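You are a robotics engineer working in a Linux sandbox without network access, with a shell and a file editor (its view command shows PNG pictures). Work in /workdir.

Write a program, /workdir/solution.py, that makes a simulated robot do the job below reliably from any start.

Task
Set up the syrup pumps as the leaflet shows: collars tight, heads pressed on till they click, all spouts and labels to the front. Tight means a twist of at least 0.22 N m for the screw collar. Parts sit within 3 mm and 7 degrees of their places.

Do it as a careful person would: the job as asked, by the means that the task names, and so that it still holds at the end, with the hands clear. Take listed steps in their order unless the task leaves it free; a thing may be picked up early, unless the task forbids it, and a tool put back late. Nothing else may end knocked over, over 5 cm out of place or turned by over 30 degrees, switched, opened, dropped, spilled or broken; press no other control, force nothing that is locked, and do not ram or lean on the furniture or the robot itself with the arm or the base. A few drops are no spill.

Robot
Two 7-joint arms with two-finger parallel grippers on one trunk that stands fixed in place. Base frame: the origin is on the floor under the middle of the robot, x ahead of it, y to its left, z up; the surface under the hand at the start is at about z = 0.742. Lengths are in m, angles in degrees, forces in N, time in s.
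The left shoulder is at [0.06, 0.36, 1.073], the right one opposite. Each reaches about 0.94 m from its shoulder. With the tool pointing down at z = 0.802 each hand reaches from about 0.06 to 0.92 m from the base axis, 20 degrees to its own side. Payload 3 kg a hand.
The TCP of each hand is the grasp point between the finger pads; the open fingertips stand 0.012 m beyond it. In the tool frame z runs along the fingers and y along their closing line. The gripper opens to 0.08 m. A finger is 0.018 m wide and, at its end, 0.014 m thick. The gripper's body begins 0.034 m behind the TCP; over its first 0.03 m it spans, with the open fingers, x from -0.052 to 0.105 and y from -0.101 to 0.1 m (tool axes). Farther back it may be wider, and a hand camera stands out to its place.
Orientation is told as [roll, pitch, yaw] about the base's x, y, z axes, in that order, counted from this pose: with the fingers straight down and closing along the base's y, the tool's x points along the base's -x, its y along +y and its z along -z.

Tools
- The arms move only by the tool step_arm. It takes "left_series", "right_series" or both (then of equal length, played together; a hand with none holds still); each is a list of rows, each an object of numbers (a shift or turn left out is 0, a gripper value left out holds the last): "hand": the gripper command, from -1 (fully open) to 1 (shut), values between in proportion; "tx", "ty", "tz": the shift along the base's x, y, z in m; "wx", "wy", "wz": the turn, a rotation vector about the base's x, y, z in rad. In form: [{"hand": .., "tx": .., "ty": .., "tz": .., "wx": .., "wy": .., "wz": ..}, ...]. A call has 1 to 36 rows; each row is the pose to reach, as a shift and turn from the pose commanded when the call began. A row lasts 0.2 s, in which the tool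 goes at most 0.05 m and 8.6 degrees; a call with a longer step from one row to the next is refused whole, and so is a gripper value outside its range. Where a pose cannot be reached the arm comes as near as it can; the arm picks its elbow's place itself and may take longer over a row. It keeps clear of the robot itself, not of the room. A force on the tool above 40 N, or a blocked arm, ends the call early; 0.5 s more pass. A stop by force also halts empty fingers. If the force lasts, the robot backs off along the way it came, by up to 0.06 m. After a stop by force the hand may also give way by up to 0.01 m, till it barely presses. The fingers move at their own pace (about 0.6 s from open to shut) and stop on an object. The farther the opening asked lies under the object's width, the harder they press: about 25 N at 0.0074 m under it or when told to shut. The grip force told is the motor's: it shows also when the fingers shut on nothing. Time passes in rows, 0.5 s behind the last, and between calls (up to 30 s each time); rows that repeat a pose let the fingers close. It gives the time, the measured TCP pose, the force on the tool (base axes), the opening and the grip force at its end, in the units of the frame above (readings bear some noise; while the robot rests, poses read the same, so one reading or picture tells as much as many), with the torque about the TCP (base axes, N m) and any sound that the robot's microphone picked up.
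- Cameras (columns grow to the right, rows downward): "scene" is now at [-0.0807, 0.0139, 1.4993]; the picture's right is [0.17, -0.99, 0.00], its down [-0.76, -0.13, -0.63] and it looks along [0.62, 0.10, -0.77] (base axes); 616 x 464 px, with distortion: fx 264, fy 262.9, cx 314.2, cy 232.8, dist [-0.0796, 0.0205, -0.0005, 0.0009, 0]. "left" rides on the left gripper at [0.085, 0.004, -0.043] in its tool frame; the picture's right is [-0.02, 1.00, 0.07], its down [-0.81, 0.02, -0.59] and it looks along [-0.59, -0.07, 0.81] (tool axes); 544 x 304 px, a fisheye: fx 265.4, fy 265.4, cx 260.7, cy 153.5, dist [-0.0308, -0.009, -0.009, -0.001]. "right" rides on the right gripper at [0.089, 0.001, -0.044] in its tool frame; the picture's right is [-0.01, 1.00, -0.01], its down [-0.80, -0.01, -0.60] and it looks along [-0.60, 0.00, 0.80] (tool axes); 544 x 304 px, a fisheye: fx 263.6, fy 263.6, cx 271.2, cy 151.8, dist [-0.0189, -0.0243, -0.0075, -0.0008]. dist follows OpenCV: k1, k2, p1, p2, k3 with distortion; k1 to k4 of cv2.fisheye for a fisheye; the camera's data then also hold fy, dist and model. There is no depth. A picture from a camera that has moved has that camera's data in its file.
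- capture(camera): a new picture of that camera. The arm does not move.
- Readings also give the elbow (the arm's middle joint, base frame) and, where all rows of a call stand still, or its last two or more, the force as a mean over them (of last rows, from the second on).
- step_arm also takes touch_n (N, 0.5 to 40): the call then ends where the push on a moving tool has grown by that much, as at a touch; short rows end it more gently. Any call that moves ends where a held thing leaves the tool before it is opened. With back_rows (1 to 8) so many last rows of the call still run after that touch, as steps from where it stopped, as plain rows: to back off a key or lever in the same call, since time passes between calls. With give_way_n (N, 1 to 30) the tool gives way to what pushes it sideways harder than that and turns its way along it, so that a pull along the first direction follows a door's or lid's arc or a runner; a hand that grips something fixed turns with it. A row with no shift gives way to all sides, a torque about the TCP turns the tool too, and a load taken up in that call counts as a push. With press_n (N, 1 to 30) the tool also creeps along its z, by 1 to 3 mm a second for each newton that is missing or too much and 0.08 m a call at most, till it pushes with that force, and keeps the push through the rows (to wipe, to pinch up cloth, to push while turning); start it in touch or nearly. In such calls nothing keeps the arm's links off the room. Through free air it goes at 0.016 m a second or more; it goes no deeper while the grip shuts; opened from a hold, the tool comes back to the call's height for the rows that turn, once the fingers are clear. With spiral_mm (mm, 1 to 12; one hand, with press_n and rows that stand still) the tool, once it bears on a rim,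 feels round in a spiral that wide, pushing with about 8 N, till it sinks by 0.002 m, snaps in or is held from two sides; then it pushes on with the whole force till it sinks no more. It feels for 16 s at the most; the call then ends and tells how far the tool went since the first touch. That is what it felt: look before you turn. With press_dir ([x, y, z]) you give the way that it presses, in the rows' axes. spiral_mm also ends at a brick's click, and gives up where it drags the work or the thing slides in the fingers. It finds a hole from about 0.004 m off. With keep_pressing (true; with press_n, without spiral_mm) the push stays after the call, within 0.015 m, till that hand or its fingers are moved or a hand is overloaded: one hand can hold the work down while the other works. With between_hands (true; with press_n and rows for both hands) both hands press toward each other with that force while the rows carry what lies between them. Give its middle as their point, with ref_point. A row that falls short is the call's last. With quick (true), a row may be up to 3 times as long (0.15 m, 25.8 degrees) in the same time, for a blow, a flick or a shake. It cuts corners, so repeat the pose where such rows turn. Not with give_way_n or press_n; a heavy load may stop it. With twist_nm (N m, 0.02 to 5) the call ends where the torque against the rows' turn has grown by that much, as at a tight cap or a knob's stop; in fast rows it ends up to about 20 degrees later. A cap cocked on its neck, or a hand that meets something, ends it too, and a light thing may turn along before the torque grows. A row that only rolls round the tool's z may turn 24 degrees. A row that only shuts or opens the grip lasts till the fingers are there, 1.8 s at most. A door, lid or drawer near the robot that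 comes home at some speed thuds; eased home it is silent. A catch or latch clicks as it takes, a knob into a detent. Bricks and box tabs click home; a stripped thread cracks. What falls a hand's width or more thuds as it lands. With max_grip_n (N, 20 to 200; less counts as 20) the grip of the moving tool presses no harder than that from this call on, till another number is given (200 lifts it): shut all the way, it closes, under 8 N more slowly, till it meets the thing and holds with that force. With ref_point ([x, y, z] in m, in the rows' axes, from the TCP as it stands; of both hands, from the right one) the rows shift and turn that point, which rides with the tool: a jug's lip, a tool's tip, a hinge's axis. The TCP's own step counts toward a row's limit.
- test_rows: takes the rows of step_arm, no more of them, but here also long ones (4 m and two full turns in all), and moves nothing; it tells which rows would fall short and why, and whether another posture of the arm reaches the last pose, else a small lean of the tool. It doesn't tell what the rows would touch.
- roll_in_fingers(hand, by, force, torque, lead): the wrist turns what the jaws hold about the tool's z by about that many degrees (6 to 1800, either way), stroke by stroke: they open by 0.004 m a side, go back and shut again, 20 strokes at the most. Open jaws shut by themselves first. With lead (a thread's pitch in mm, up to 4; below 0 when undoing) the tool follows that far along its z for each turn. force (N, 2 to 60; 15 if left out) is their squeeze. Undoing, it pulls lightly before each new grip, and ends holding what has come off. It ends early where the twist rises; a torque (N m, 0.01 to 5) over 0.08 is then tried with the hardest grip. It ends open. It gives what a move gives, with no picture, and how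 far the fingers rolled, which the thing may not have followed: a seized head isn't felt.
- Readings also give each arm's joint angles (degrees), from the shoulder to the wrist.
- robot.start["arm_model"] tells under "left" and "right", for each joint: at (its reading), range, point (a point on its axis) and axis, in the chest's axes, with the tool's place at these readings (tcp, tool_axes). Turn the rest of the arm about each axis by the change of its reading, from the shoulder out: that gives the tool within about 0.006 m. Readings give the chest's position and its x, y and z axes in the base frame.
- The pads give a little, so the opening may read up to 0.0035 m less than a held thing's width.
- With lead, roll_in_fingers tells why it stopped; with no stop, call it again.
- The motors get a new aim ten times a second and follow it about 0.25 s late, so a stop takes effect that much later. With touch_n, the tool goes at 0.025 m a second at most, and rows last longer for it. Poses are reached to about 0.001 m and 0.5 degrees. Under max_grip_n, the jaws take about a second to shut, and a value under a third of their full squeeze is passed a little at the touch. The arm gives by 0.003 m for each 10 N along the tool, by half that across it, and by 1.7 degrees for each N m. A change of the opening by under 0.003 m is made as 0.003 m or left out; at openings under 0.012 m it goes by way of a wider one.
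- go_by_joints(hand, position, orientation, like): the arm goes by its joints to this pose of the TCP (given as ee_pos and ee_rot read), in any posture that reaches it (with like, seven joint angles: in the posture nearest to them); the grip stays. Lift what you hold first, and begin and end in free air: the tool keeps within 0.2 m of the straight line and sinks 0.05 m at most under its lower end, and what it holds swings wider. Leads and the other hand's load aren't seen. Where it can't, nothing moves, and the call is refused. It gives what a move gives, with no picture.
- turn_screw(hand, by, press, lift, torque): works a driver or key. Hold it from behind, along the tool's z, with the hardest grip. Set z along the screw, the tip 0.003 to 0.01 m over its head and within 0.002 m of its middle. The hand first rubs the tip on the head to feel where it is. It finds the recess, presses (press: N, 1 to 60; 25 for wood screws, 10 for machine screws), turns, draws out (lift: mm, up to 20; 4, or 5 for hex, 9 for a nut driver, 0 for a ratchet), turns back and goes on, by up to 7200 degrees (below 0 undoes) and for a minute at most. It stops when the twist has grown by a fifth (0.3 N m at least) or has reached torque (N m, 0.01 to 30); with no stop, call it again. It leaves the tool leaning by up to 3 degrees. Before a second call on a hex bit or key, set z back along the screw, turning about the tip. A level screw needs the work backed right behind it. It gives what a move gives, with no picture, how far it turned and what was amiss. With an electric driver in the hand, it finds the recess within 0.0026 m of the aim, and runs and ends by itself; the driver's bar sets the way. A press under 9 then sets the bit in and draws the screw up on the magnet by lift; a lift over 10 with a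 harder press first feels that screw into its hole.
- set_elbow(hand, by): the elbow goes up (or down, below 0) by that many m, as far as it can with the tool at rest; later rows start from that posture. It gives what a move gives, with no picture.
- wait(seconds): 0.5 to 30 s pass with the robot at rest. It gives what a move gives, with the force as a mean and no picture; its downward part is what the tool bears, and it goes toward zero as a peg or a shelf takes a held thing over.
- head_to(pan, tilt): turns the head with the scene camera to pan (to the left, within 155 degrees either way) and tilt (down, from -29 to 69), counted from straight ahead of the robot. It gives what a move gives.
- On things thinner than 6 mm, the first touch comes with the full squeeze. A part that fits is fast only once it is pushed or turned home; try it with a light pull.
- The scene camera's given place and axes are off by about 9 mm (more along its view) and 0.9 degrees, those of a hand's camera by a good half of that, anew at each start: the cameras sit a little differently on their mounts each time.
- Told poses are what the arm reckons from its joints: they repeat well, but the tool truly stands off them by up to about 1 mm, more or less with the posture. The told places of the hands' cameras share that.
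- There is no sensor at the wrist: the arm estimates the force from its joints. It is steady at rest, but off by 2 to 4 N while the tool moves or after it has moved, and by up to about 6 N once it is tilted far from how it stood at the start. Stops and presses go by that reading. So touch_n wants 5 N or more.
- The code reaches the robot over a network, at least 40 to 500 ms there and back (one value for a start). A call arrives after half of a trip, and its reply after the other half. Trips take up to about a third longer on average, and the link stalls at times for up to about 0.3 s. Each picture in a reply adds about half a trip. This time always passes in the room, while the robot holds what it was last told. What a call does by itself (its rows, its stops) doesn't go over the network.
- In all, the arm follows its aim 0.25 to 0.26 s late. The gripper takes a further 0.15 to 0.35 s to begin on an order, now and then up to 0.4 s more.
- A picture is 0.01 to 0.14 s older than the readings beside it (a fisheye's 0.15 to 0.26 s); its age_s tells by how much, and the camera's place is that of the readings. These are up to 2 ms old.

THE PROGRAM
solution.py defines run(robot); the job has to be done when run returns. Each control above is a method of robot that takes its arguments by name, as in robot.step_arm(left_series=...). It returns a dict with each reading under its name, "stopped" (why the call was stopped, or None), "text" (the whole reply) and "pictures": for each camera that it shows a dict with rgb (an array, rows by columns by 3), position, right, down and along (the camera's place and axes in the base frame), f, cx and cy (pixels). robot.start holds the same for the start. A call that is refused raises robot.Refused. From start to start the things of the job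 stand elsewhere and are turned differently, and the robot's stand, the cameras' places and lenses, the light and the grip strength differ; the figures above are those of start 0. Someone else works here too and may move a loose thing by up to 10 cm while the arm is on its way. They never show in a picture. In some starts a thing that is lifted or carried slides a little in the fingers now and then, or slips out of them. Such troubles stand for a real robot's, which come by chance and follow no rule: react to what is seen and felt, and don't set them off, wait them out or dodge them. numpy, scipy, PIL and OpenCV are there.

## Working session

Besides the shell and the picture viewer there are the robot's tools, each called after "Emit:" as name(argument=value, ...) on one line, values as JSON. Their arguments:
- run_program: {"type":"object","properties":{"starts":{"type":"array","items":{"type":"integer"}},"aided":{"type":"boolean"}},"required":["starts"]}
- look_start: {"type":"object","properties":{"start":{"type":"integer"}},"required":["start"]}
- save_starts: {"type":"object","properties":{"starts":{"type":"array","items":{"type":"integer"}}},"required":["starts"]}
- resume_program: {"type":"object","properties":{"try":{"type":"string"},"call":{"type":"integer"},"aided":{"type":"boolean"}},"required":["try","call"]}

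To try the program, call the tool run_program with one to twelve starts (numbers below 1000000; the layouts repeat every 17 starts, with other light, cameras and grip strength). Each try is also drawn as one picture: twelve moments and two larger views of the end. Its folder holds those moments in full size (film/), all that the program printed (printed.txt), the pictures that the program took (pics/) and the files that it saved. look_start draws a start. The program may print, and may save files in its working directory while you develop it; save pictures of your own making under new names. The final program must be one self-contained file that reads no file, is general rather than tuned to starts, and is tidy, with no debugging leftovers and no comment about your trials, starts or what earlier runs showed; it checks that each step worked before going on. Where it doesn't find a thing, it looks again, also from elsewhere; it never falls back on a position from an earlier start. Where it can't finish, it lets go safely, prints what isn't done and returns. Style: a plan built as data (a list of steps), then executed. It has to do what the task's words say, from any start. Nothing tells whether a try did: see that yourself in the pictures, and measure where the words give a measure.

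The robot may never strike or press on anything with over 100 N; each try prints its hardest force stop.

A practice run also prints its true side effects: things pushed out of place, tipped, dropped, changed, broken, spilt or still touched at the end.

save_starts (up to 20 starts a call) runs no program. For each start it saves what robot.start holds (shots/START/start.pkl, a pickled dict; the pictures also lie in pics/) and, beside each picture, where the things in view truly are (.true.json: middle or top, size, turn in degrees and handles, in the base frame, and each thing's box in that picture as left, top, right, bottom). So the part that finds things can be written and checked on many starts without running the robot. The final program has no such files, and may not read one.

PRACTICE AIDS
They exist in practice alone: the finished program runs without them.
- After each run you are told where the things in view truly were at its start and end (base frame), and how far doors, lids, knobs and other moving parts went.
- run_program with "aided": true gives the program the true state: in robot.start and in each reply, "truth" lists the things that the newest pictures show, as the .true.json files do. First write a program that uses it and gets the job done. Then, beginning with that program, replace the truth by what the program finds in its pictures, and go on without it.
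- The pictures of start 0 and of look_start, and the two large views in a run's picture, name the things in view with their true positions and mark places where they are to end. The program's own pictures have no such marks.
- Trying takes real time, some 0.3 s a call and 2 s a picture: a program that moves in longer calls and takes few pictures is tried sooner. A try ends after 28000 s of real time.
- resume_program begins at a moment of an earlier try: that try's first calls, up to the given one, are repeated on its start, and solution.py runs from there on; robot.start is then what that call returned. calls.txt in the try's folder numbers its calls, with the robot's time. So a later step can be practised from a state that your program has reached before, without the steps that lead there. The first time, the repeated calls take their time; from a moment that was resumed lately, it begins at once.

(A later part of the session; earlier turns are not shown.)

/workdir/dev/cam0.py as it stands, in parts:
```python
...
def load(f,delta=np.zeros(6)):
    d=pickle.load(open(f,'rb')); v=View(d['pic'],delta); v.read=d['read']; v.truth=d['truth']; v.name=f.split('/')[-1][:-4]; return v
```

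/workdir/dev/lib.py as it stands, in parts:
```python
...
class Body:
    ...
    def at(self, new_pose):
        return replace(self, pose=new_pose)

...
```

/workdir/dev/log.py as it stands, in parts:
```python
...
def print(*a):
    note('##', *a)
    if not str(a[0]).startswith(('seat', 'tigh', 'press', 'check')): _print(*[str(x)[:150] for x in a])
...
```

Emit:
run_program(starts=[54,55,57,58,60,61], aided=true)

```text
start 54: the program ran to its end; ended at 4202 s after 1738 calls; force stops 0; side effects: none; picture: runs/034_start54/film.png
truly, at the start (base frame, m): drip trough middle [0.429, 0.115, 0.757], turned 95.0 degrees; maple plate middle [0.544, -0.377, 0.771], turned 72.0 degrees; maple bottle middle [0.551, 0.458, 0.806], turned 97.0 degrees; pump stem middle [0.71, -0.208, 0.83], turned 163.0 degrees; berry plate middle [0.592, -0.23, 0.771], turned 72.0 degrees; berry bottle middle [0.59, 0.227, 0.806], turned 6.0 degrees; pump stem middle [0.715, -0.265, 0.83], turned -77.0 degrees; honey plate middle [0.568, -0.304, 0.771], turned 72.0 degrees; honey bottle middle [0.474, 0.365, 0.806], turned 168.0 degrees; pump stem middle [0.72, -0.323, 0.83], turned 45.0 degrees; screw collar middle [0.455, -0.092, 0.758], turned -71.0 degrees; pump head middle [0.664, 0.335, 0.773], turned -102.0 degrees; screw collar middle [0.452, -0.219, 0.758], turned -62.0 degrees; pump head middle [0.676, 0.28, 0.773], turned -111.0 degrees; screw collar middle [0.45, -0.402, 0.758], turned 106.0 degrees; pump head middle [0.725, 0.155, 0.76], turned 24.0 degrees
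truly, at the end (base frame, m): drip trough middle [0.555, 0.0, 0.763], turned 91.0 degrees; maple plate middle [0.595, 0.085, 0.772], turned -88.0 degrees; maple bottle middle [0.646, 0.085, 0.812], turned -89.0 degrees; pump stem middle [0.646, 0.084, 0.84], turned -179.0 degrees; berry plate middle [0.597, 0.001, 0.772], turned -89.0 degrees; berry bottle middle [0.648, 0.002, 0.812], turned -89.0 degrees; pump stem middle [0.649, 0.003, 0.84], turned -55.0 degrees; honey plate middle [0.598, -0.082, 0.772], turned -89.0 degrees; honey bottle middle [0.65, -0.08, 0.812], turned -89.0 degrees; pump stem middle [0.649, -0.08, 0.84], turned 65.0 degrees; screw collar middle [0.65, -0.08, 0.869], turned -95.0 degrees; pump head middle [0.615, 0.083, 0.919], turned -89.0 degrees; screw collar middle [0.648, 0.002, 0.869], turned -111.0 degrees; pump head middle [0.617, 0.002, 0.919], turned -89.0 degrees; screw collar middle [0.646, 0.085, 0.869], turned 175.0 degrees; pump head middle [0.618, -0.08, 0.919], turned -89.0 degrees
All steps are done.

start 55: the program ran to its end; ended at 5969 s after 2476 calls; force stops 0; side effects: ts bottle maple on the floor; picture: runs/034_start55/film.png
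truly, at the start (base frame, m): drip trough middle [0.529, 0.153, 0.741], turned -110.0 degrees; maple plate middle [0.477, -0.338, 0.756], turned -112.0 degrees; maple bottle middle [0.434, 0.267, 0.792], turned 75.0 degrees; pump stem middle [0.674, -0.385, 0.817], turned 173.0 degrees; berry plate middle [0.417, -0.486, 0.756], turned -112.0 degrees; berry bottle middle [0.628, 0.36, 0.792], turned -16.0 degrees; pump stem middle [0.632, -0.426, 0.817], turned -154.0 degrees; honey plate middle [0.447, -0.412, 0.756], turned 68.0 degrees; honey bottle middle [0.678, -0.051, 0.792], turned -140.0 degrees; pump stem middle [0.59, -0.468, 0.817], turned 157.0 degrees; screw collar middle [0.374, -0.226, 0.742], turned 51.0 degrees; pump head middle [0.743, 0.248, 0.748], turned 127.0 degrees; screw collar middle [0.324, -0.319, 0.742], turned -76.0 degrees; pump head middle [0.666, 0.189, 0.757], turned -104.0 degrees; screw collar middle [0.294, -0.428, 0.742], turned 179.0 degrees; pump head middle [0.631, 0.126, 0.757], turned -109.0 degrees
truly, at the end (base frame, m): drip trough middle [0.476, -0.102, 0.748], turned -100.0 degrees; maple plate middle [0.531, -0.024, 0.757], turned -100.0 degrees; maple bottle middle [0.101, 0.989, 0.021], turned 19.0 degrees; pump stem middle [0.674, -0.385, 0.817], turned 173.0 degrees; berry plate middle [0.516, -0.108, 0.757], turned -100.0 degrees; berry bottle middle [0.569, -0.118, 0.799], turned -100.0 degrees; pump stem middle [0.554, -0.201, 0.828], turned -139.0 degrees; honey plate middle [0.503, -0.193, 0.757], turned -100.0 degrees; honey bottle middle [0.554, -0.201, 0.799], turned -100.0 degrees; pump stem middle [0.569, -0.118, 0.828], turned -165.0 degrees; screw collar middle [0.374, -0.226, 0.742], turned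 51.0 degrees; pump head middle [0.759, 0.264, 0.742], turned 112.0 degrees; screw collar middle [0.554, -0.201, 0.857], turned 120.0 degrees; pump head middle [0.522, -0.196, 0.909], turned -99.0 degrees; screw collar middle [0.569, -0.118, 0.857], turned 44.0 degrees; pump head middle [0.537, -0.111, 0.909], turned -102.0 degrees
Not done: seat the maple bottle (bay 1); seat the stem (bay 1); seat the collar (bay 1); tighten the collar (bay 1); seat the head (bay 1); press the

start 57: the program ran to its end; ended at 5877 s after 2398 calls; force stops 0; side effects: none; picture: runs/034_start57/film.png
truly, at the start (base frame, m): drip trough middle [0.403, 0.048, 0.749], turned -95.0 degrees; maple plate middle [0.44, -0.394, 0.762], turned 91.0 degrees; maple bottle middle [0.513, 0.22, 0.795], turned 96.0 degrees; pump stem middle [0.59, -0.214, 0.818], turned 34.0 degrees; berry plate middle [0.439, -0.25, 0.762], turned 89.0 degrees; berry bottle middle [0.591, 0.344, 0.795], turned 67.0 degrees; pump stem middle [0.582, -0.267, 0.818], turned -126.0 degrees; honey plate middle [0.439, -0.322, 0.762], turned 91.0 degrees; honey bottle middle [0.409, 0.217, 0.795], turned 25.0 degrees; pump stem middle [0.575, -0.321, 0.818], turned -161.0 degrees; screw collar middle [0.365, -0.103, 0.75], turned -126.0 degrees; pump head middle [0.704, 0.407, 0.752], turned -176.0 degrees; screw collar middle [0.365, -0.219, 0.75], turned 29.0 degrees; pump head middle [0.717, 0.299, 0.763], turned 82.0 degrees; screw collar middle [0.351, -0.349, 0.75], turned -124.0 degrees; pump head middle [0.632, 0.169, 0.752], turned -115.0 degrees
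truly, at the end (base frame, m): drip trough middle [0.499, 0.024, 0.755], turned -100.0 degrees; maple plate middle [0.55, 0.093, 0.763], turned -99.0 degrees; maple bottle middle [0.596, 0.086, 0.801], turned -101.0 degrees; pump stem middle [0.57, -0.067, 0.827], turned 59.0 degrees; berry plate middle [0.537, 0.018, 0.763], turned -100.0 degrees; berry bottle middle [0.583, 0.01, 0.801], turned -98.0 degrees; pump stem middle [0.583, 0.01, 0.827], turned -100.0 degrees; honey plate middle [0.45, -0.16, 0.764], turned -12.0 degrees; honey bottle middle [0.57, -0.067, 0.801], turned -99.0 degrees; pump stem middle [0.597, 0.085, 0.827], turned -132.0 degrees; screw collar middle [0.583, 0.01, 0.854], turned 3.0 degrees; pump head middle [0.554, 0.015, 0.9], turned -100.0 degrees; screw collar middle [0.57, -0.067, 0.854], turned 138.0 degrees; pump head middle [0.541, -0.062, 0.9], turned -99.0 degrees; screw collar middle [0.596, 0.086, 0.854], turned 72.0 degrees; pump head middle [0.568, 0.09, 0.9], turned -100.0 degrees
BUDGET seat the honey plate (bay 3)
Not done: seat the honey plate (bay 3); check the honey plate (bay 3)

start 58: the program ran to its end; ended at 7357 s after 3025 calls; force stops 0; side effects: ts bottle honey on the floor; picture: runs/034_start58/film.png
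truly, at the start (base frame, m): drip trough middle [0.508, -0.015, 0.744], turned -107.0 degrees; maple plate middle [0.583, -0.485, 0.757], turned 107.0 degrees; maple bottle middle [0.773, 0.386, 0.79], turned -158.0 degrees; pump stem middle [0.817, -0.285, 0.812], turned 146.0 degrees; berry plate middle [0.541, -0.348, 0.757], turned 107.0 degrees; berry bottle middle [0.644, 0.105, 0.79], turned 54.0 degrees; pump stem middle [0.783, -0.327, 0.812], turned -55.0 degrees; honey plate middle [0.562, -0.417, 0.757], turned 107.0 degrees; honey bottle middle [0.623, 0.2, 0.79], turned -43.0 degrees; pump stem middle [0.749, -0.368, 0.812], turned 136.0 degrees; screw collar middle [0.492, -0.186, 0.745], turned -87.0 degrees; pump head middle [0.848, 0.208, 0.747], turned 63.0 degrees; screw collar middle [0.453, -0.303, 0.745], turned -144.0 degrees; pump head middle [0.792, 0.125, 0.759], turned -115.0 degrees; screw collar middle [0.395, -0.421, 0.745], turned 50.0 degrees; pump head middle [0.736, 0.076, 0.76], turned -82.0 degrees
truly, at the end (base frame, m): drip trough middle [0.617, -0.091, 0.749], turned -103.0 degrees; maple plate middle [0.67, -0.024, 0.758], turned -103.0 degrees; maple bottle middle [0.716, -0.034, 0.795], turned -104.0 degrees; pump stem middle [0.817, -0.285, 0.812], turned 146.0 degrees; berry plate middle [0.653, -0.099, 0.758], turned -103.0 degrees; berry bottle middle [0.699, -0.109, 0.795], turned -104.0 degrees; pump stem middle [0.699, -0.109, 0.821], turned -27.0 degrees; honey plate middle [0.637, -0.173, 0.758], turned -102.0 degrees; honey bottle middle [0.772, -0.673, 0.021], turned -74.0 degrees; pump stem middle [0.716, -0.034, 0.821], turned 55.0 degrees; screw collar middle [0.699, -0.109, 0.848], turned 11.0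 degrees; pump head middle [0.848, 0.208, 0.747], turned 63.0 degrees; screw collar middle [0.453, -0.303, 0.745], turned -144.0 degrees; pump head middle [0.64, 0.399, 0.747], turned 28.0 degrees; screw collar middle [0.716, -0.034, 0.848], turned -149.0 degrees; pump head middle [0.76, 0.3, 0.747], turned 35.0 degrees
BUDGET seat the head (bay 1)
Not done: seat the honey bottle (bay 3); seat the stem (bay 3); seat the collar (bay 3); tighten the collar (bay 3); seat the head (bay 1); seat the h

start 60: the program ran to its end; ended at 4377 s after 1801 calls; force stops 1, the hardest at 40 N; side effects: none; picture: runs/034_start60/film.png
truly, at the start (base frame, m): drip trough middle [0.379, 0.037, 0.744], turned -94.0 degrees; maple plate middle [0.596, -0.214, 0.758], turned -112.0 degrees; maple bottle middle [0.315, 0.352, 0.792], turned -84.0 degrees; pump stem middle [0.791, -0.089, 0.816], turned 114.0 degrees; berry plate middle [0.625, -0.144, 0.758], turned 68.0 degrees; berry bottle middle [0.35, 0.213, 0.792], turned -26.0 degrees; pump stem middle [0.768, -0.141, 0.816], turned 33.0 degrees; honey plate middle [0.567, -0.284, 0.758], turned -112.0 degrees; honey bottle middle [0.45, 0.363, 0.792], turned 106.0 degrees; pump stem middle [0.745, -0.193, 0.816], turned 152.0 degrees; screw collar middle [0.395, -0.129, 0.745], turned -125.0 degrees; pump head middle [0.537, 0.514, 0.747], turned 69.0 degrees; screw collar middle [0.394, -0.225, 0.745], turned 21.0 degrees; pump head middle [0.598, 0.396, 0.759], turned 130.0 degrees; screw collar middle [0.469, -0.373, 0.745], turned -103.0 degrees; pump head middle [0.565, 0.327, 0.753], turned -90.0 degrees
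truly, at the end (base frame, m): drip trough middle [0.462, 0.057, 0.75], turned -79.0 degrees; maple plate middle [0.486, 0.144, 0.759], turned -79.0 degrees; maple bottle middle [0.535, 0.154, 0.798], turned -79.0 degrees; pump stem middle [0.567, -0.005, 0.826], turned 148.0 degrees; berry plate middle [0.501, 0.065, 0.759], turned -79.0 degrees; berry bottle middle [0.551, 0.074, 0.798], turned -79.0 degrees; pump stem middle [0.551, 0.074, 0.826], turned 25.0 degrees; honey plate middle [0.518, -0.015, 0.759], turned -79.0 degrees; honey bottle middle [0.567, -0.005, 0.798], turned -79.0 degrees; pump stem middle [0.535, 0.154, 0.826], turned 66.0 degrees; screw collar middle [0.551, 0.074, 0.854], turned -13.0 degrees; pump head middle [0.505, 0.148, 0.903], turned -78.0 degrees; screw collar middle [0.535, 0.154, 0.854], turned 71.0 degrees; pump head middle [0.537, -0.011, 0.903], turned -79.0 degrees; screw collar middle [0.567, -0.005, 0.854], turned 42.0 degrees; pump head middle [0.52, 0.068, 0.903], turned -79.0 degrees
All steps are done.

start 61: the program ran to its end; ended at 4504 s after 1842 calls; force stops 1, the hardest at 51 N; side effects: none; picture: runs/034_start61/film.png
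truly, at the start (base frame, m): drip trough middle [0.413, 0.187, 0.745], turned -78.0 degrees; maple plate middle [0.543, -0.142, 0.758], turned 86.0 degrees; maple bottle middle [0.419, 0.442, 0.791], turned -8.0 degrees; pump stem middle [0.659, 0.144, 0.814], turned 2.0 degrees; berry plate middle [0.548, -0.07, 0.758], turned 86.0 degrees; berry bottle middle [0.413, 0.69, 0.791], turned -63.0 degrees; pump stem middle [0.647, 0.091, 0.814], turned 73.0 degrees; honey plate middle [0.554, 0.003, 0.758], turned 86.0 degrees; honey bottle middle [0.329, 0.362, 0.791], turned 44.0 degrees; pump stem middle [0.636, 0.038, 0.814], turned -105.0 degrees; screw collar middle [0.361, 0.091, 0.746], turned -9.0 degrees; pump head middle [0.555, 0.597, 0.761], turned -74.0 degrees; screw collar middle [0.43, -0.001, 0.746], turned -80.0 degrees; pump head middle [0.578, 0.529, 0.761], turned -119.0 degrees; screw collar middle [0.446, -0.143, 0.746], turned 93.0 degrees; pump head middle [0.599, 0.406, 0.748], turned -20.0 degrees
truly, at the end (base frame, m): drip trough middle [0.465, 0.23, 0.75], turned -80.0 degrees; maple plate middle [0.489, 0.314, 0.759], turned -80.0 degrees; maple bottle middle [0.536, 0.322, 0.797], turned -80.0 degrees; pump stem middle [0.563, 0.169, 0.824], turned 50.0 degrees; berry plate middle [0.503, 0.238, 0.759], turned -79.0 degrees; berry bottle middle [0.551, 0.245, 0.797], turned -80.0 degrees; pump stem middle [0.55, 0.244, 0.824], turned 65.0 degrees; honey plate middle [0.516, 0.16, 0.759], turned -80.0 degrees; honey bottle middle [0.564, 0.169, 0.797], turned -80.0 degrees; pump stem middle [0.537, 0.321, 0.824], turned -91.0 degrees; screw collar middle [0.536, 0.322, 0.85], turned 132.0 degrees; pump head middle [0.508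, 0.316, 0.897], turned -80.0 degrees; screw collar middle [0.551, 0.245, 0.85], turned 48.0 degrees; pump head middle [0.521, 0.239, 0.898], turned -80.0 degrees; screw collar middle [0.564, 0.169, 0.85], turned -45.0 degrees; pump head middle [0.534, 0.164, 0.898], turned -80.0 degrees
All steps are done.
```

```bash
cd /workdir; grep -c INJECT runs/034*/log.txt | tr '\n' ' '; for s in 54 55 57 58 60 61; do dev/S 034_start$s | awk -F'[+ ]+' '/==/ || $0 ~ /> .*</ || /BUDGET/' | cut -c1-420; done; python3 tmp/cb.py 034; grep -h -E "leant|passed its limit" runs/034*/log.txt | cut -c1-160
```

```text
runs/034_start54/log.txt:11 runs/034_start55/log.txt:9 runs/034_start57/log.txt:15 runs/034_start58/log.txt:11 runs/034_start60/log.txt:15 runs/034_start61/log.txt:13 == 034_start54
 268+130 seat honey plate 3 | <plate has slipped out of fingers> S <plate has slipped out of fingers> S H
== 034_start55
 248+268 seat maple bottle 1 | INJ105/0 S S S <bottle is not to be found> S S S <bottle is not to be found>
 648+295 seat maple bottle 1 | S S S <bottle is not to be found> S S S <bottle is not to be found>
 1570+220 seat head 2 | INJ94/0 S <fingers can't get at head> R <head is no longer where it was> R <fingers did not close on head> S R H
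 2045+335 seat maple bottle 1 | S S S <bottle is not to be found> S S S <bottle is not to be found>
== 034_start57
 321+383 seat honey plate 3 | S INJ45/0 S <plate is no longer where it was> R <plate has slipped out of fingers> S R P P P P P S P <## BUDGET seat honey plate (bay 3)>
 1751+296 seat head 1 | INJ83/0 S R R R R <head has slipped out of fingers> S H <head has slipped out of fingers> S R H
== 034_start58
 499+175 seat honey bottle 3 | INJ57/0 S S S <bottle is not to be found> S S S <bottle is not to be found>
 674+150 seat honey bottle 3 | S S S <bottle is not to be found> S S S <bottle is not to be found>
 1373+383 seat head 1 | INJ163/0.71 S R R R R R R R R R R R R <## BUDGET seat head (bay 1)>
 2510+175 seat honey bottle 3 | S S S <bottle is not to be found> S S S <bottle is not to be found>
== 034_start60
== 034_start61
 1493+201 seat head 3 | INJ118/0 S R R <head has slipped out of fingers> S H <right arm did not arrive: force on>
034_start54 +1 +0 +0
034_start55 +1 +0
034_start57 +1 +0 +1
034_start58 +0 +0
034_start60 +1 +1 +0
034_start61 +1 +0 +0
[63]     step_arm left [0.4686 0.0178 0.7583] F [-0.1, -0.3, -0.1] stopped in row 1 (left hand): the force on the tool passed its limit at 40 N (the readings ar
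[1643]     step_arm right [ 0.4641 -0.0254  1.1173] F [-2.6, -2.1, -0.4] stopped in row 2 (left hand): the force on the tool passed its limit at 51 N (the readi
[1643] ## seat the head (bay 3): the right arm did not arrive: stopped in row 2 (left hand): the force on the tool passed its limit at 51 N (the readings are fr
```

```bash
cd /workdir && cat > tmp/fall.py <<'E'
import pickle,sys,re,glob,numpy as np
kind=sys.argv[1]
for run in sorted(sum([glob.glob(f'runs/{a}*') for a in sys.argv[2:]],[])):
    try: txt=open(run+'/log.txt').read()
    except Exception: continue
    ev=re.findall(r'\[(\d+)\] ## \w+ the (.*?%s) \(bay.*(slipped out|let fall)'%kind,txt)
    if not ev: continue
    d=pickle.load(open(run+'/log.pkl','rb')); table=d['world'][0]
    for c,name,how in ev:
        c=int(c); tr=[(i+1,t) for i,l in enumerate(d['log']) if c-6<i<c+30 for t in l[2].get('truth') or [] if t['name']==name]
        n,k,r=d['log'][c-1]; s=k.get('hand') or ('left' if 'left_series' in k else 'right'); p=np.array(r[s+'_ee_pos'])
        after=[t for i,t in tr if i>c+1]; at=[t for i,t in tr if i==c]
        f=lambda t:'%3.0fmm tilt %3d'%(np.linalg.norm(p[:2]-t['centre'][:2])*1e3,t['tilt'])
        print(run[5:],c,how[:4],n[:4],'tcp %3.0f'%((p[2]-table)*1e3),'| at once',f(at[0]) if at else '-','| then',f(after[-1]) if after else 'GONE')
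E
python3 tmp/fall.py bottle 019 020 021 025 029 031 034
```

```text
020_start0 340 slip step tcp 183 | at once 133mm tilt  91 | then 132mm tilt  90
025_start11 414 let  step tcp 128 | at once   0mm tilt   0 | then 254mm tilt   0
025_start11 503 let  step tcp 232 | at once   1mm tilt   0 | then   1mm tilt   0
025_start12 502 let  step tcp 163 | at once   4mm tilt   0 | then   4mm tilt   0
025_start12 567 let  step tcp 144 | at once   2mm tilt   0 | then   2mm tilt   0
025_start12 654 let  step tcp 214 | at once   1mm tilt   0 | then   1mm tilt   0
025_start13 506 let  step tcp 207 | at once   3mm tilt   0 | then   3mm tilt   0
025_start13 580 let  step tcp 223 | at once   1mm tilt   0 | then   1mm tilt   0
025_start18 412 let  step tcp 231 | at once   1mm tilt   0 | then   1mm tilt   0
025_start18 478 let  step tcp 172 | at once  68mm tilt  90 | then  68mm tilt  90
025_start19 537 let  step tcp 139 | at once   0mm tilt   0 | then   0mm tilt   0
025_start19 609 let  step tcp 193 | at once 148mm tilt  84 | then 690mm tilt  90
025_start33 346 let  step tcp 171 | at once   1mm tilt   0 | then   1mm tilt   0
025_start33 416 let  step tcp 156 | at once   5mm tilt   1 | then  49mm tilt  90
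029_start42 230 slip step tcp 136 | at once   7mm tilt   0 | then   7mm tilt   0
029_start46 315 slip step tcp 172 | at once   1mm tilt   0 | then   1mm tilt   0
031_start38 309 slip go_b tcp 238 | at once  85mm tilt  85 | then  71mm tilt  90
031_start38 413 slip step tcp 122 | at once   1mm tilt   0 | then   1mm tilt   0
031_start51 204 slip step tcp 152 | at once   8mm tilt   0 | then   8mm tilt   0
034_start54 444 let  step tcp 232 | at once   1mm tilt   0 | then   1mm tilt   0
034_start55 264 let  step tcp 197 | at once  72mm tilt  66 | then 796mm tilt  90
034_start55 530 let  step tcp 181 | at once  82mm tilt  87 | then  76mm tilt  90
034_start57 724 let  step tcp 186 | at once   2mm tilt   0 | then   2mm tilt   0
034_start57 808 let  step tcp 152 | at once   1mm tilt   0 | then   1mm tilt   0
034_start58 407 let  step tcp 225 | at once   1mm tilt   0 | then   1mm tilt   0
034_start58 519 let  step tcp 135 | at once  16mm tilt   1 | then 876mm tilt  90
034_start60 300 let  step tcp 186 | at once 114mm tilt  96 | then 112mm tilt  90
034_start60 441 let  step tcp 134 | at once   3mm tilt   0 | then   3mm tilt   0
034_start60 518 let  step tcp 162 | at once   0mm tilt   0 | then   0mm tilt   0
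034_start61 379 let  step tcp 128 | at once   1mm tilt   0 | then   1mm tilt   0
```

```bash
cd /workdir && ls && wc -l src/* && cat dev/build.sh
```

```text
__pycache__
dev
pics
runs
shots
solution.py
src
start0
tmp
   214 src/00_geometry.py
   130 src/10_models.py
    88 src/20_camera.py
    58 src/25_colour.py
   152 src/30_fit.py
   105 src/35_search.py
   399 src/40_world.py
   262 src/50_arm.py
   247 src/55_planning.py
   248 src/60_rig.py
   301 src/70_handling.py
   166 src/80_plan.py
  2370 total
#!/bin/bash
# build.sh [extra files appended]  -> solution.py ; lib.py = sources only
cd /workdir; cat src/*.py > dev/lib.py; cat src/*.py "$@" > solution.py; python3 -m py_compile solution.py
```

```bash
cd /workdir && cat src/70_handling.py
```

```text
# ---------------------------------------------------------------------------------------------- handling

@dataclass(frozen=True)
class Seat:
    """How a kind of part sits on the thing under it. Lengths are in mm."""
    base: str
    x: float
    z: float
    spins: tuple        # turns about the vertical that leave it right
    rim: float          # how far above the seat it can first meet something
    leeway: float       # up to this height above the seat it has gone in
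    askew: float = 6.5  # by how many degrees it may seem to be turned


ANY_SPIN = tuple(range(0, 360, 30))
SEATS = {
    "trough": Seat("rack", TRAY_X, FLOOR, (0, 180), 8, 2.7),
    "plate": Seat("rack", SLOT_X, FLOOR, (0,), 14, 4),
    "bottle": Seat("rack", POCKET_X, FLOOR, (0,), 33, 4),
    "stem": Seat("bottle", 0, 11, ANY_SPIN, 109, 4),
    "collar": Seat("stem", 0, 103, ANY_SPIN, 60, 12),
    "head": Seat("stem", 0, 144, (0,), 17, 8.5, askew=3),
}
STEM_TOP, THREAD_PITCH, THREAD_TRAVEL, UPSIDE_DOWN_PROUD = 155.0, 3.0, 7.5, 14.5
PLACE_TOLERANCE, TIGHT = 3 * MM, 0.22
CLINGING_FORCE, CLICK_FORCE = 8, 30

# The offsets from which a part feels for its seat, one after the other.
OFFSETS = [0 * X, 0 * X, *directions(Z, 2.2 * MM * Y, (0, 120, 240, 180, 300, 60))]

# How far a load may be expected to lie off in the fingers, and how it may have slid (mm) and swung in them.
IN_HAND_SLACK = np.array([1 * MM, 0.1 * MM, 1 * MM, 0.003, 0.01, 0.003])
SLIDES = [(0, angle) for angle in (0, -8, 8, -17, 17, -30, 30)] + [(slide, 0) for slide in (7, 14, 21, 28)]


class Hands:
    """Takes parts, seats them, screws and presses."""

    def __init__(self, rig):
        self.rig, self.world, self.planner = rig, rig.world, rig.planner
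        self.origin = None      # where the latest part was taken

    def sits(self, part, goal):
        """Whether the part is in its seat."""
        seat, offset = SEATS[part.kind], part.pose[:3, 3] - goal[:3, 3]
        if seat.spins == ANY_SPIN:
            offset = part.to_base(part.shape.high * Z) - part.at(goal).to_base(part.shape.high * Z)
            angle = angle_between(part.pose[:3, 2], Z)
        else:
            angle = min(gap_between(part.pose, goal @ turn(Z, spin))[1] for spin in seat.spins)
        return (np.linalg.norm(offset[:2]) < PLACE_TOLERANCE and -10 * MM < offset[2] < seat.leeway * MM
                and angle < seat.askew)

    @staticmethod
    def standoff(part, tool):
        """The shift back along the tool that brings the fingertips clear of the part."""
        local = apply(inverse(tool), part.to_base(part.shape.cloud))
        return shift((local[np.abs(local[:, 0]) < 0.03, 2].min(initial=0.0) - (FINGERTIP + 12) * MM) * Z)

    @staticmethod
    def shut(part, arm, grip):
        """Shuts the fingers on the part, which they centre and square up."""
        arm.set_opening(0)
        if not grip.width * (0.6 if grip.rough else 1) - 4.5 * MM < arm.opening < grip.width + 2.5 * MM:
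            part.lost = True
            raise Trouble(f"the fingers did not close on the {part.kind}")
        slip = (inverse(part.pose @ grip.tool) @ arm.pose)[:3, 3] * (1, 0, 1)
        arm.load, arm.grip = part, replace(grip, tool=grip.tool @ shift(slip))

    def take(self, part, arm, grip):
        """Takes the part, after a look from just above it that it is still there."""
        back = self.standoff(part, part.pose @ grip.tool) @ shift(-0.02 * grip.rough * Z)
        opening = self.planner.opening_for(part, part.pose @ grip.tool, grip.width)
        with self.planner.trying(part.pose @ grip.tool):
            self.rig.travel(arm, part.pose @ grip.tool @ back, opening)
        if not self.world.confirm(part, [arm.picture()]):
            raise Trouble(f"the {part.kind} is no longer where it was")
        self.origin = part.pose
        with self.planner.trying(part.pose @ grip.tool):
            arm.creep(part.pose @ grip.tool)
            self.shut(part, arm, grip)
        if grip.rough:
            arm.move(arm.pose @ back)

    def hand_over(self, first, second):
        """Passes the load from the arm of the first leg to that of the second."""
        giver, taker, part = first.arm, second.arm, first.arm.load
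        approach = second.grip.tool @ shift(-0.08 * Z)
        self.rig.travel(giver, first.place @ giver.grip.tool)
        self.measure_load(giver)
        giver.move(first.place @ giver.grip.tool)
        self.rig.travel(taker, part.pose @ approach, second.grip.width + 4 * LEAST_GAP, alone=False)
        self.measure_load(giver, doubt=0.04, views=[taker.picture()])
        with self.planner.trying(first.place @ first.grip.tool):
            if room_between(giver.grip, second.grip) < 0:
                raise Trouble(f"the {part.kind} has turned too far in the fingers")
            taker.move(part.pose @ approach)
            taker.creep(part.pose @ second.grip.tool)
            self.shut(part, taker, second.grip)
        self.let_go(giver)
        giver.move(giver.pose @ shift(-0.05 * Z))

    def measure_load(self, arm, doubt=0.17, views=()):
        """Finds how the load lies in the fingers. It counts as slid or swung if that fits better by the doubt."""
        part, views, tool = arm.load, [arm.picture(), *views], arm.pose
        others = self.world.bodies(but=[part]) + [views[0].fingers]
        lever = np.eye(6)
        lever[:3, 3:] = np.cross(part.pose[:3, 3] - tool[:3, 3], np.eye(3))
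        spread = lever @ np.kron(np.eye(2), tool[:3, :3]) * IN_HAND_SLACK
        if part.kind == "head" or arm.grip.rough:
            spread[:, [3, 5]] *= 10
        slack, held = spread @ spread.T, part.at(part.pose)
        merits = {held: fit(held, views, others, slack, (5, 4, 4, 3, 3), stray=0.4 * MM)}
        downward = tool[2, 1] * tool[:3, 1] - Z
        for slide, angle in SLIDES:
            slid = part.at(shift(slide * MM * downward) @ tool @ turn(Y, angle) @ inverse(tool) @ part.pose)
            merit = fit(slid, views, others, 9 * slack, (15, 11, 8, 6, 4, 3, 3), stray=0.4 * MM)
            distance, swung = gap_between(slid.pose @ arm.grip.tool, tool)
            merits[slid] = merit - doubt - swung / 300 - 50 * distance * merits[held]
        part.pose = max(merits, key=merits.get).pose
        arm.grip = replace(arm.grip, tool=inverse(part.pose) @ tool)

    def lower(self, arm, goal):
        """Lowers the load till it sits at the goal, feeling round in a spiral where it bears on a rim.

        A head only gets a light push there, as stirring the stem would work the collar loose."""
        part, seat = arm.load, SEATS[arm.load.kind]
        deep_enough = goal[2, 3] + seat.leeway * MM * part.scale + arm.grip.drop / 1.5
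        height = seat.rim * MM * part.scale + 12 * MM
        self.rig.cross(arm, shift(height * Z) @ goal @ arm.grip.tool)
        self.measure_load(arm)
        with self.planner.trying(goal @ arm.grip.tool):
            for offset in OFFSETS:
                seated = shift(offset) @ goal @ arm.grip.tool
                if clearance(shift(arm.grip.drop * Z) @ seated, arm.grip.width, self.world.cloud([part])) < -2 * MM:
                    raise Trouble(f"the {part.kind} has slid too far in the fingers")
                self.rig.descend(arm, shift(height * Z) @ seated)
                arm.creep(shift(height * Z) @ seated)
                touched = arm.feel(shift((arm.grip.drop or -2 * MM) * Z) @ seated)
                on_rim = touched and (arm.grip.drop or part.pose[2, 3] > deep_enough)
                if on_rim and part.kind == "head":
                    arm.press_down(10)
                elif on_rim:
                    arm.spiral()
                if part.pose[2, 3] < deep_enough:
                    return
                arm.move(shift(6 * MM * Z) @ arm.pose)
                self.measure_load(arm, doubt=0.04)
                height = part.pose[2, 3] - goal[2, 3]
            raise Trouble(f"the {part.kind} does not go into its seat")

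    def let_go(self, arm):
        """Opens the fingers, rocks them loose if a pad clings to the load, and draws them back from it."""
        part, arm.load = arm.load, None
        opening = self.planner.opening_for(part, arm.pose, max(arm.opening, arm.grip.width))
        arm.set_opening(opening)
        for axis, angle in ((Z, 3), (Y, 3), (Z, 5), (Y, 5)):
            if arm.opening < opening - 4 * MM or abs(arm.reading("wrist_force") @ arm.pose[:3, 1]) > CLINGING_FORCE:
                arm.follow([arm.aim @ turn(axis, angle * step) for step in (1, 2, 3, 2, 1, 0, -1, -2, -3, -2, -1, 0)])
        arm.move(arm.pose @ self.standoff(part, arm.pose))

    def set_down(self, arm, place):
        """Lowers the load onto the table at the place and lets it go."""
        part = arm.load
        self.rig.cross(arm, place @ arm.grip.tool)
        self.measure_load(arm)
        self.rig.descend(arm, shift(25 * MM * Z) @ place @ arm.grip.tool)
        arm.feel(shift(-1.5 * MM * Z) @ place @ arm.grip.tool)
        self.let_go(arm)
        part.pose, part.steady = place, False

    def put_down(self, arm):
        """Puts the load back where it was taken or on a free place, or else on whatever is under it."""
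        part, arm.grip = arm.load, replace(arm.grip, drop=0.0)
        places = [self.origin, *self.world.free_places(part)]
        costs = self.planner.costs(part, places, [arm.grip])[self.rig.arms.index(arm), :, 0]
        costs[0] += -2 if self.origin[2, 2] > 0.99 and not arm.grip.rough else np.inf
        with suppress(Trouble):
            if np.isinf(costs.min()):
                self.rig.travel(arm, shift((places[1] - part.pose)[:3, 3] * (1, 1, 0)) @ arm.pose)
            elif costs.argmin():
                self.set_down(arm, places[costs.argmin()])
            else:
                self.lower(arm, self.origin)
                self.let_go(arm)
                part.pose = self.origin
        if arm.load is not None:
            arm.feel(shift((self.world.table - arm.pose[2, 3]) * Z) @ arm.pose)
            self.let_go(arm)

    def bring(self, part, goal):
        """Brings the part to its seat, or to where it can be taken in a better grip. A head is pressed on at once."""
        legs, seated = self.planner.legs(part, [goal @ turn(Z, spin) for spin in SEATS[part.kind].spins])
        self.take(part, legs[0].arm, legs[0].grip)
        if len(legs) > 1:
            self.hand_over(*legs)
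        arm, place, clicks = legs[-1].arm, legs[-1].place, self.rig.link.clicks
        if not seated:
            self.set_down(arm, place)
            return
        self.lower(arm, place)
        if part.kind == "head":
            arm.press_down(CLICK_FORCE)
            part.fast, part.steady = self.rig.link.clicks > clicks, False
        self.let_go(arm)
        if part.kind != "head" or part.fast:
            part.pose = pose(place[:3, :3], (*part.pose[:2, 3], place[2, 3]))

    @staticmethod
    def upright_tool(arm, point):
        """The pose straight down at the point that leaves the wrist in the middle of its range."""
        tools = [shift(point) @ turn(Z, yaw) @ DOWN for yaw in range(0, 360, 15)]
        return tools[np.argmin(np.abs(np.degrees(arm.kinematics.solve(tools)[0][:, 6]) - WRIST_MIDDLE))]

    def stand_over(self, point, opening):
        """Brings the TCP of the handier arm to the point, straight from above; returns that arm."""
        arm = max(self.rig.arms, key=lambda arm: arm.spare([self.upright_tool(arm, point)])[0])
        self.rig.travel(arm, self.upright_tool(arm, point), opening)
        return arm

    @staticmethod
    def run_down(arm, point):
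        """Rolls the collar between the fingers till the twist rises, for five turns at most."""
        for _ in range(10):
            arm.move(pose(arm.pose[:3, :3], point + THREAD_PITCH * MM / 2 * Z))
            reply = arm.command("roll_in_fingers", hand=arm.side, by=180, force=15, torque=0.4, lead=THREAD_PITCH)
            if reply["stopped"]:
                return

    @staticmethod
    def sound(arm, depth):
        """The height of what the fingertips meet within this depth under them."""
        tool = arm.aim
        touched, height = arm.feel(shift(-depth * Z) @ tool), arm.pose[2, 3] - FINGERTIP * MM - REBOUND
        arm.move(tool)
        if not touched:
            raise Trouble("the fingertips met nothing")
        return height

    @staticmethod
    def wind_up(arm):
        """Grips the collar and turns on till it is well tight or the fingers slip; returns the twist that it bore.

        The torque reading has an offset, which is taken in the same turn with the fingers open."""
        opening, idle, gripped = arm.opening, arm.roll(4, 1.5), []
        arm.set_opening(0)
        while len(gripped) < 6 or (len(gripped) < 16 and np.mean(gripped[-6:]) - np.mean(idle) < 2 * TIGHT):
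            gripped += arm.roll(2, 3.5)
        arm.set_opening(opening)
        return np.convolve(gripped, np.ones(6) / 6, "valid").max() - np.mean(idle + arm.roll(4, 1.5))

    def tighten(self, collar, stem):
        """Runs the collar down its thread, feels that it is down, and winds it tight, with the palm over the stem."""
        point = stem.to_base(STEM_TOP * MM * Z) - (PALM - 2) * MM * Z
        point[:2] = (point + collar.middle)[:2] / 2
        down = shift((*point[:2], self.world.seat_pose("collar", stem, 0)[2, 3] - THREAD_TRAVEL * MM * collar.scale))
        opening = 2 * collar.shape.high[0] * collar.scale + 12 * MM
        arm = self.stand_over(point + THREAD_PITCH * MM / 2 * Z, opening)
        self.run_down(arm, point)
        arm.move(self.upright_tool(arm, point + 28 * MM * Z))
        arm.set_opening(24 * MM)
        proud = self.sound(arm, 31 * MM) - collar.at(down).corners[:, 2].max()
        if proud > UPSIDE_DOWN_PROUD * MM * collar.scale:
            collar.pose = shift((proud + collar.shape.high[2] * collar.scale) * Z) @ down @ turn(X, 180)
        if proud > THREAD_PITCH * MM:
            raise Trouble("the collar's thread does not take")
        collar.pose, collar.fast, stem.fast = down, True, True
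        arm.set_opening(opening)
        for margin in (0.05, 0.03, 0.01):
            arm.move(self.upright_tool(arm, point))
            if self.wind_up(arm) > TIGHT + margin:
                return
        raise Trouble("the collar does not come tight")

    def press(self, head, goal):
        """Presses the head home and level with the shut fingertips, harder if it has yet to click."""
        top = head.at(goal).to_base(head.shape.high * Z)
        arm, clicks = self.stand_over(top + (FINGERTIP + 22) * MM * Z, opening=0), self.rig.link.clicks
        tool = arm.aim
        if not arm.feel(shift(-28 * MM * Z) @ tool):
            head.fast = False
            raise Trouble("the head was not felt")
        arm.press_down(CLICK_FORCE + (-10 if head.fast else 5))
        head.fast |= self.rig.link.clicks > clicks
        arm.move(tool)
        if self.sound(arm, 28 * MM) > top[2] + 2.5 * MM and not head.fast:
            raise Trouble("the head does not click")
        head.pose, head.fast = shift(goal[:3, 3]) @ turn(Z, heading(head.pose[:3, 0])), True

    def turn_spout(self, head, goal):
        """Turns a head that is fast on its stem to the front, by its knob."""
        knob, opening = head.to_base((head.shape.high - 1.5 * MM) * Z), 2 * head.shape.high[0] + 14 * MM
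        ways = [[shift(knob) @ turn(Z, heading(place[:3, 0]) + side) @ DOWN for place in (head.pose, goal)]
                for side in (0, 180)]
        arm, (start, end) = max(itertools.product(self.rig.arms, ways), key=lambda way: way[0].spare(way[1]).min())
        self.rig.travel(arm, start, opening)
        arm.set_opening(0)
        arm.move(end)
        arm.set_opening(opening)
```

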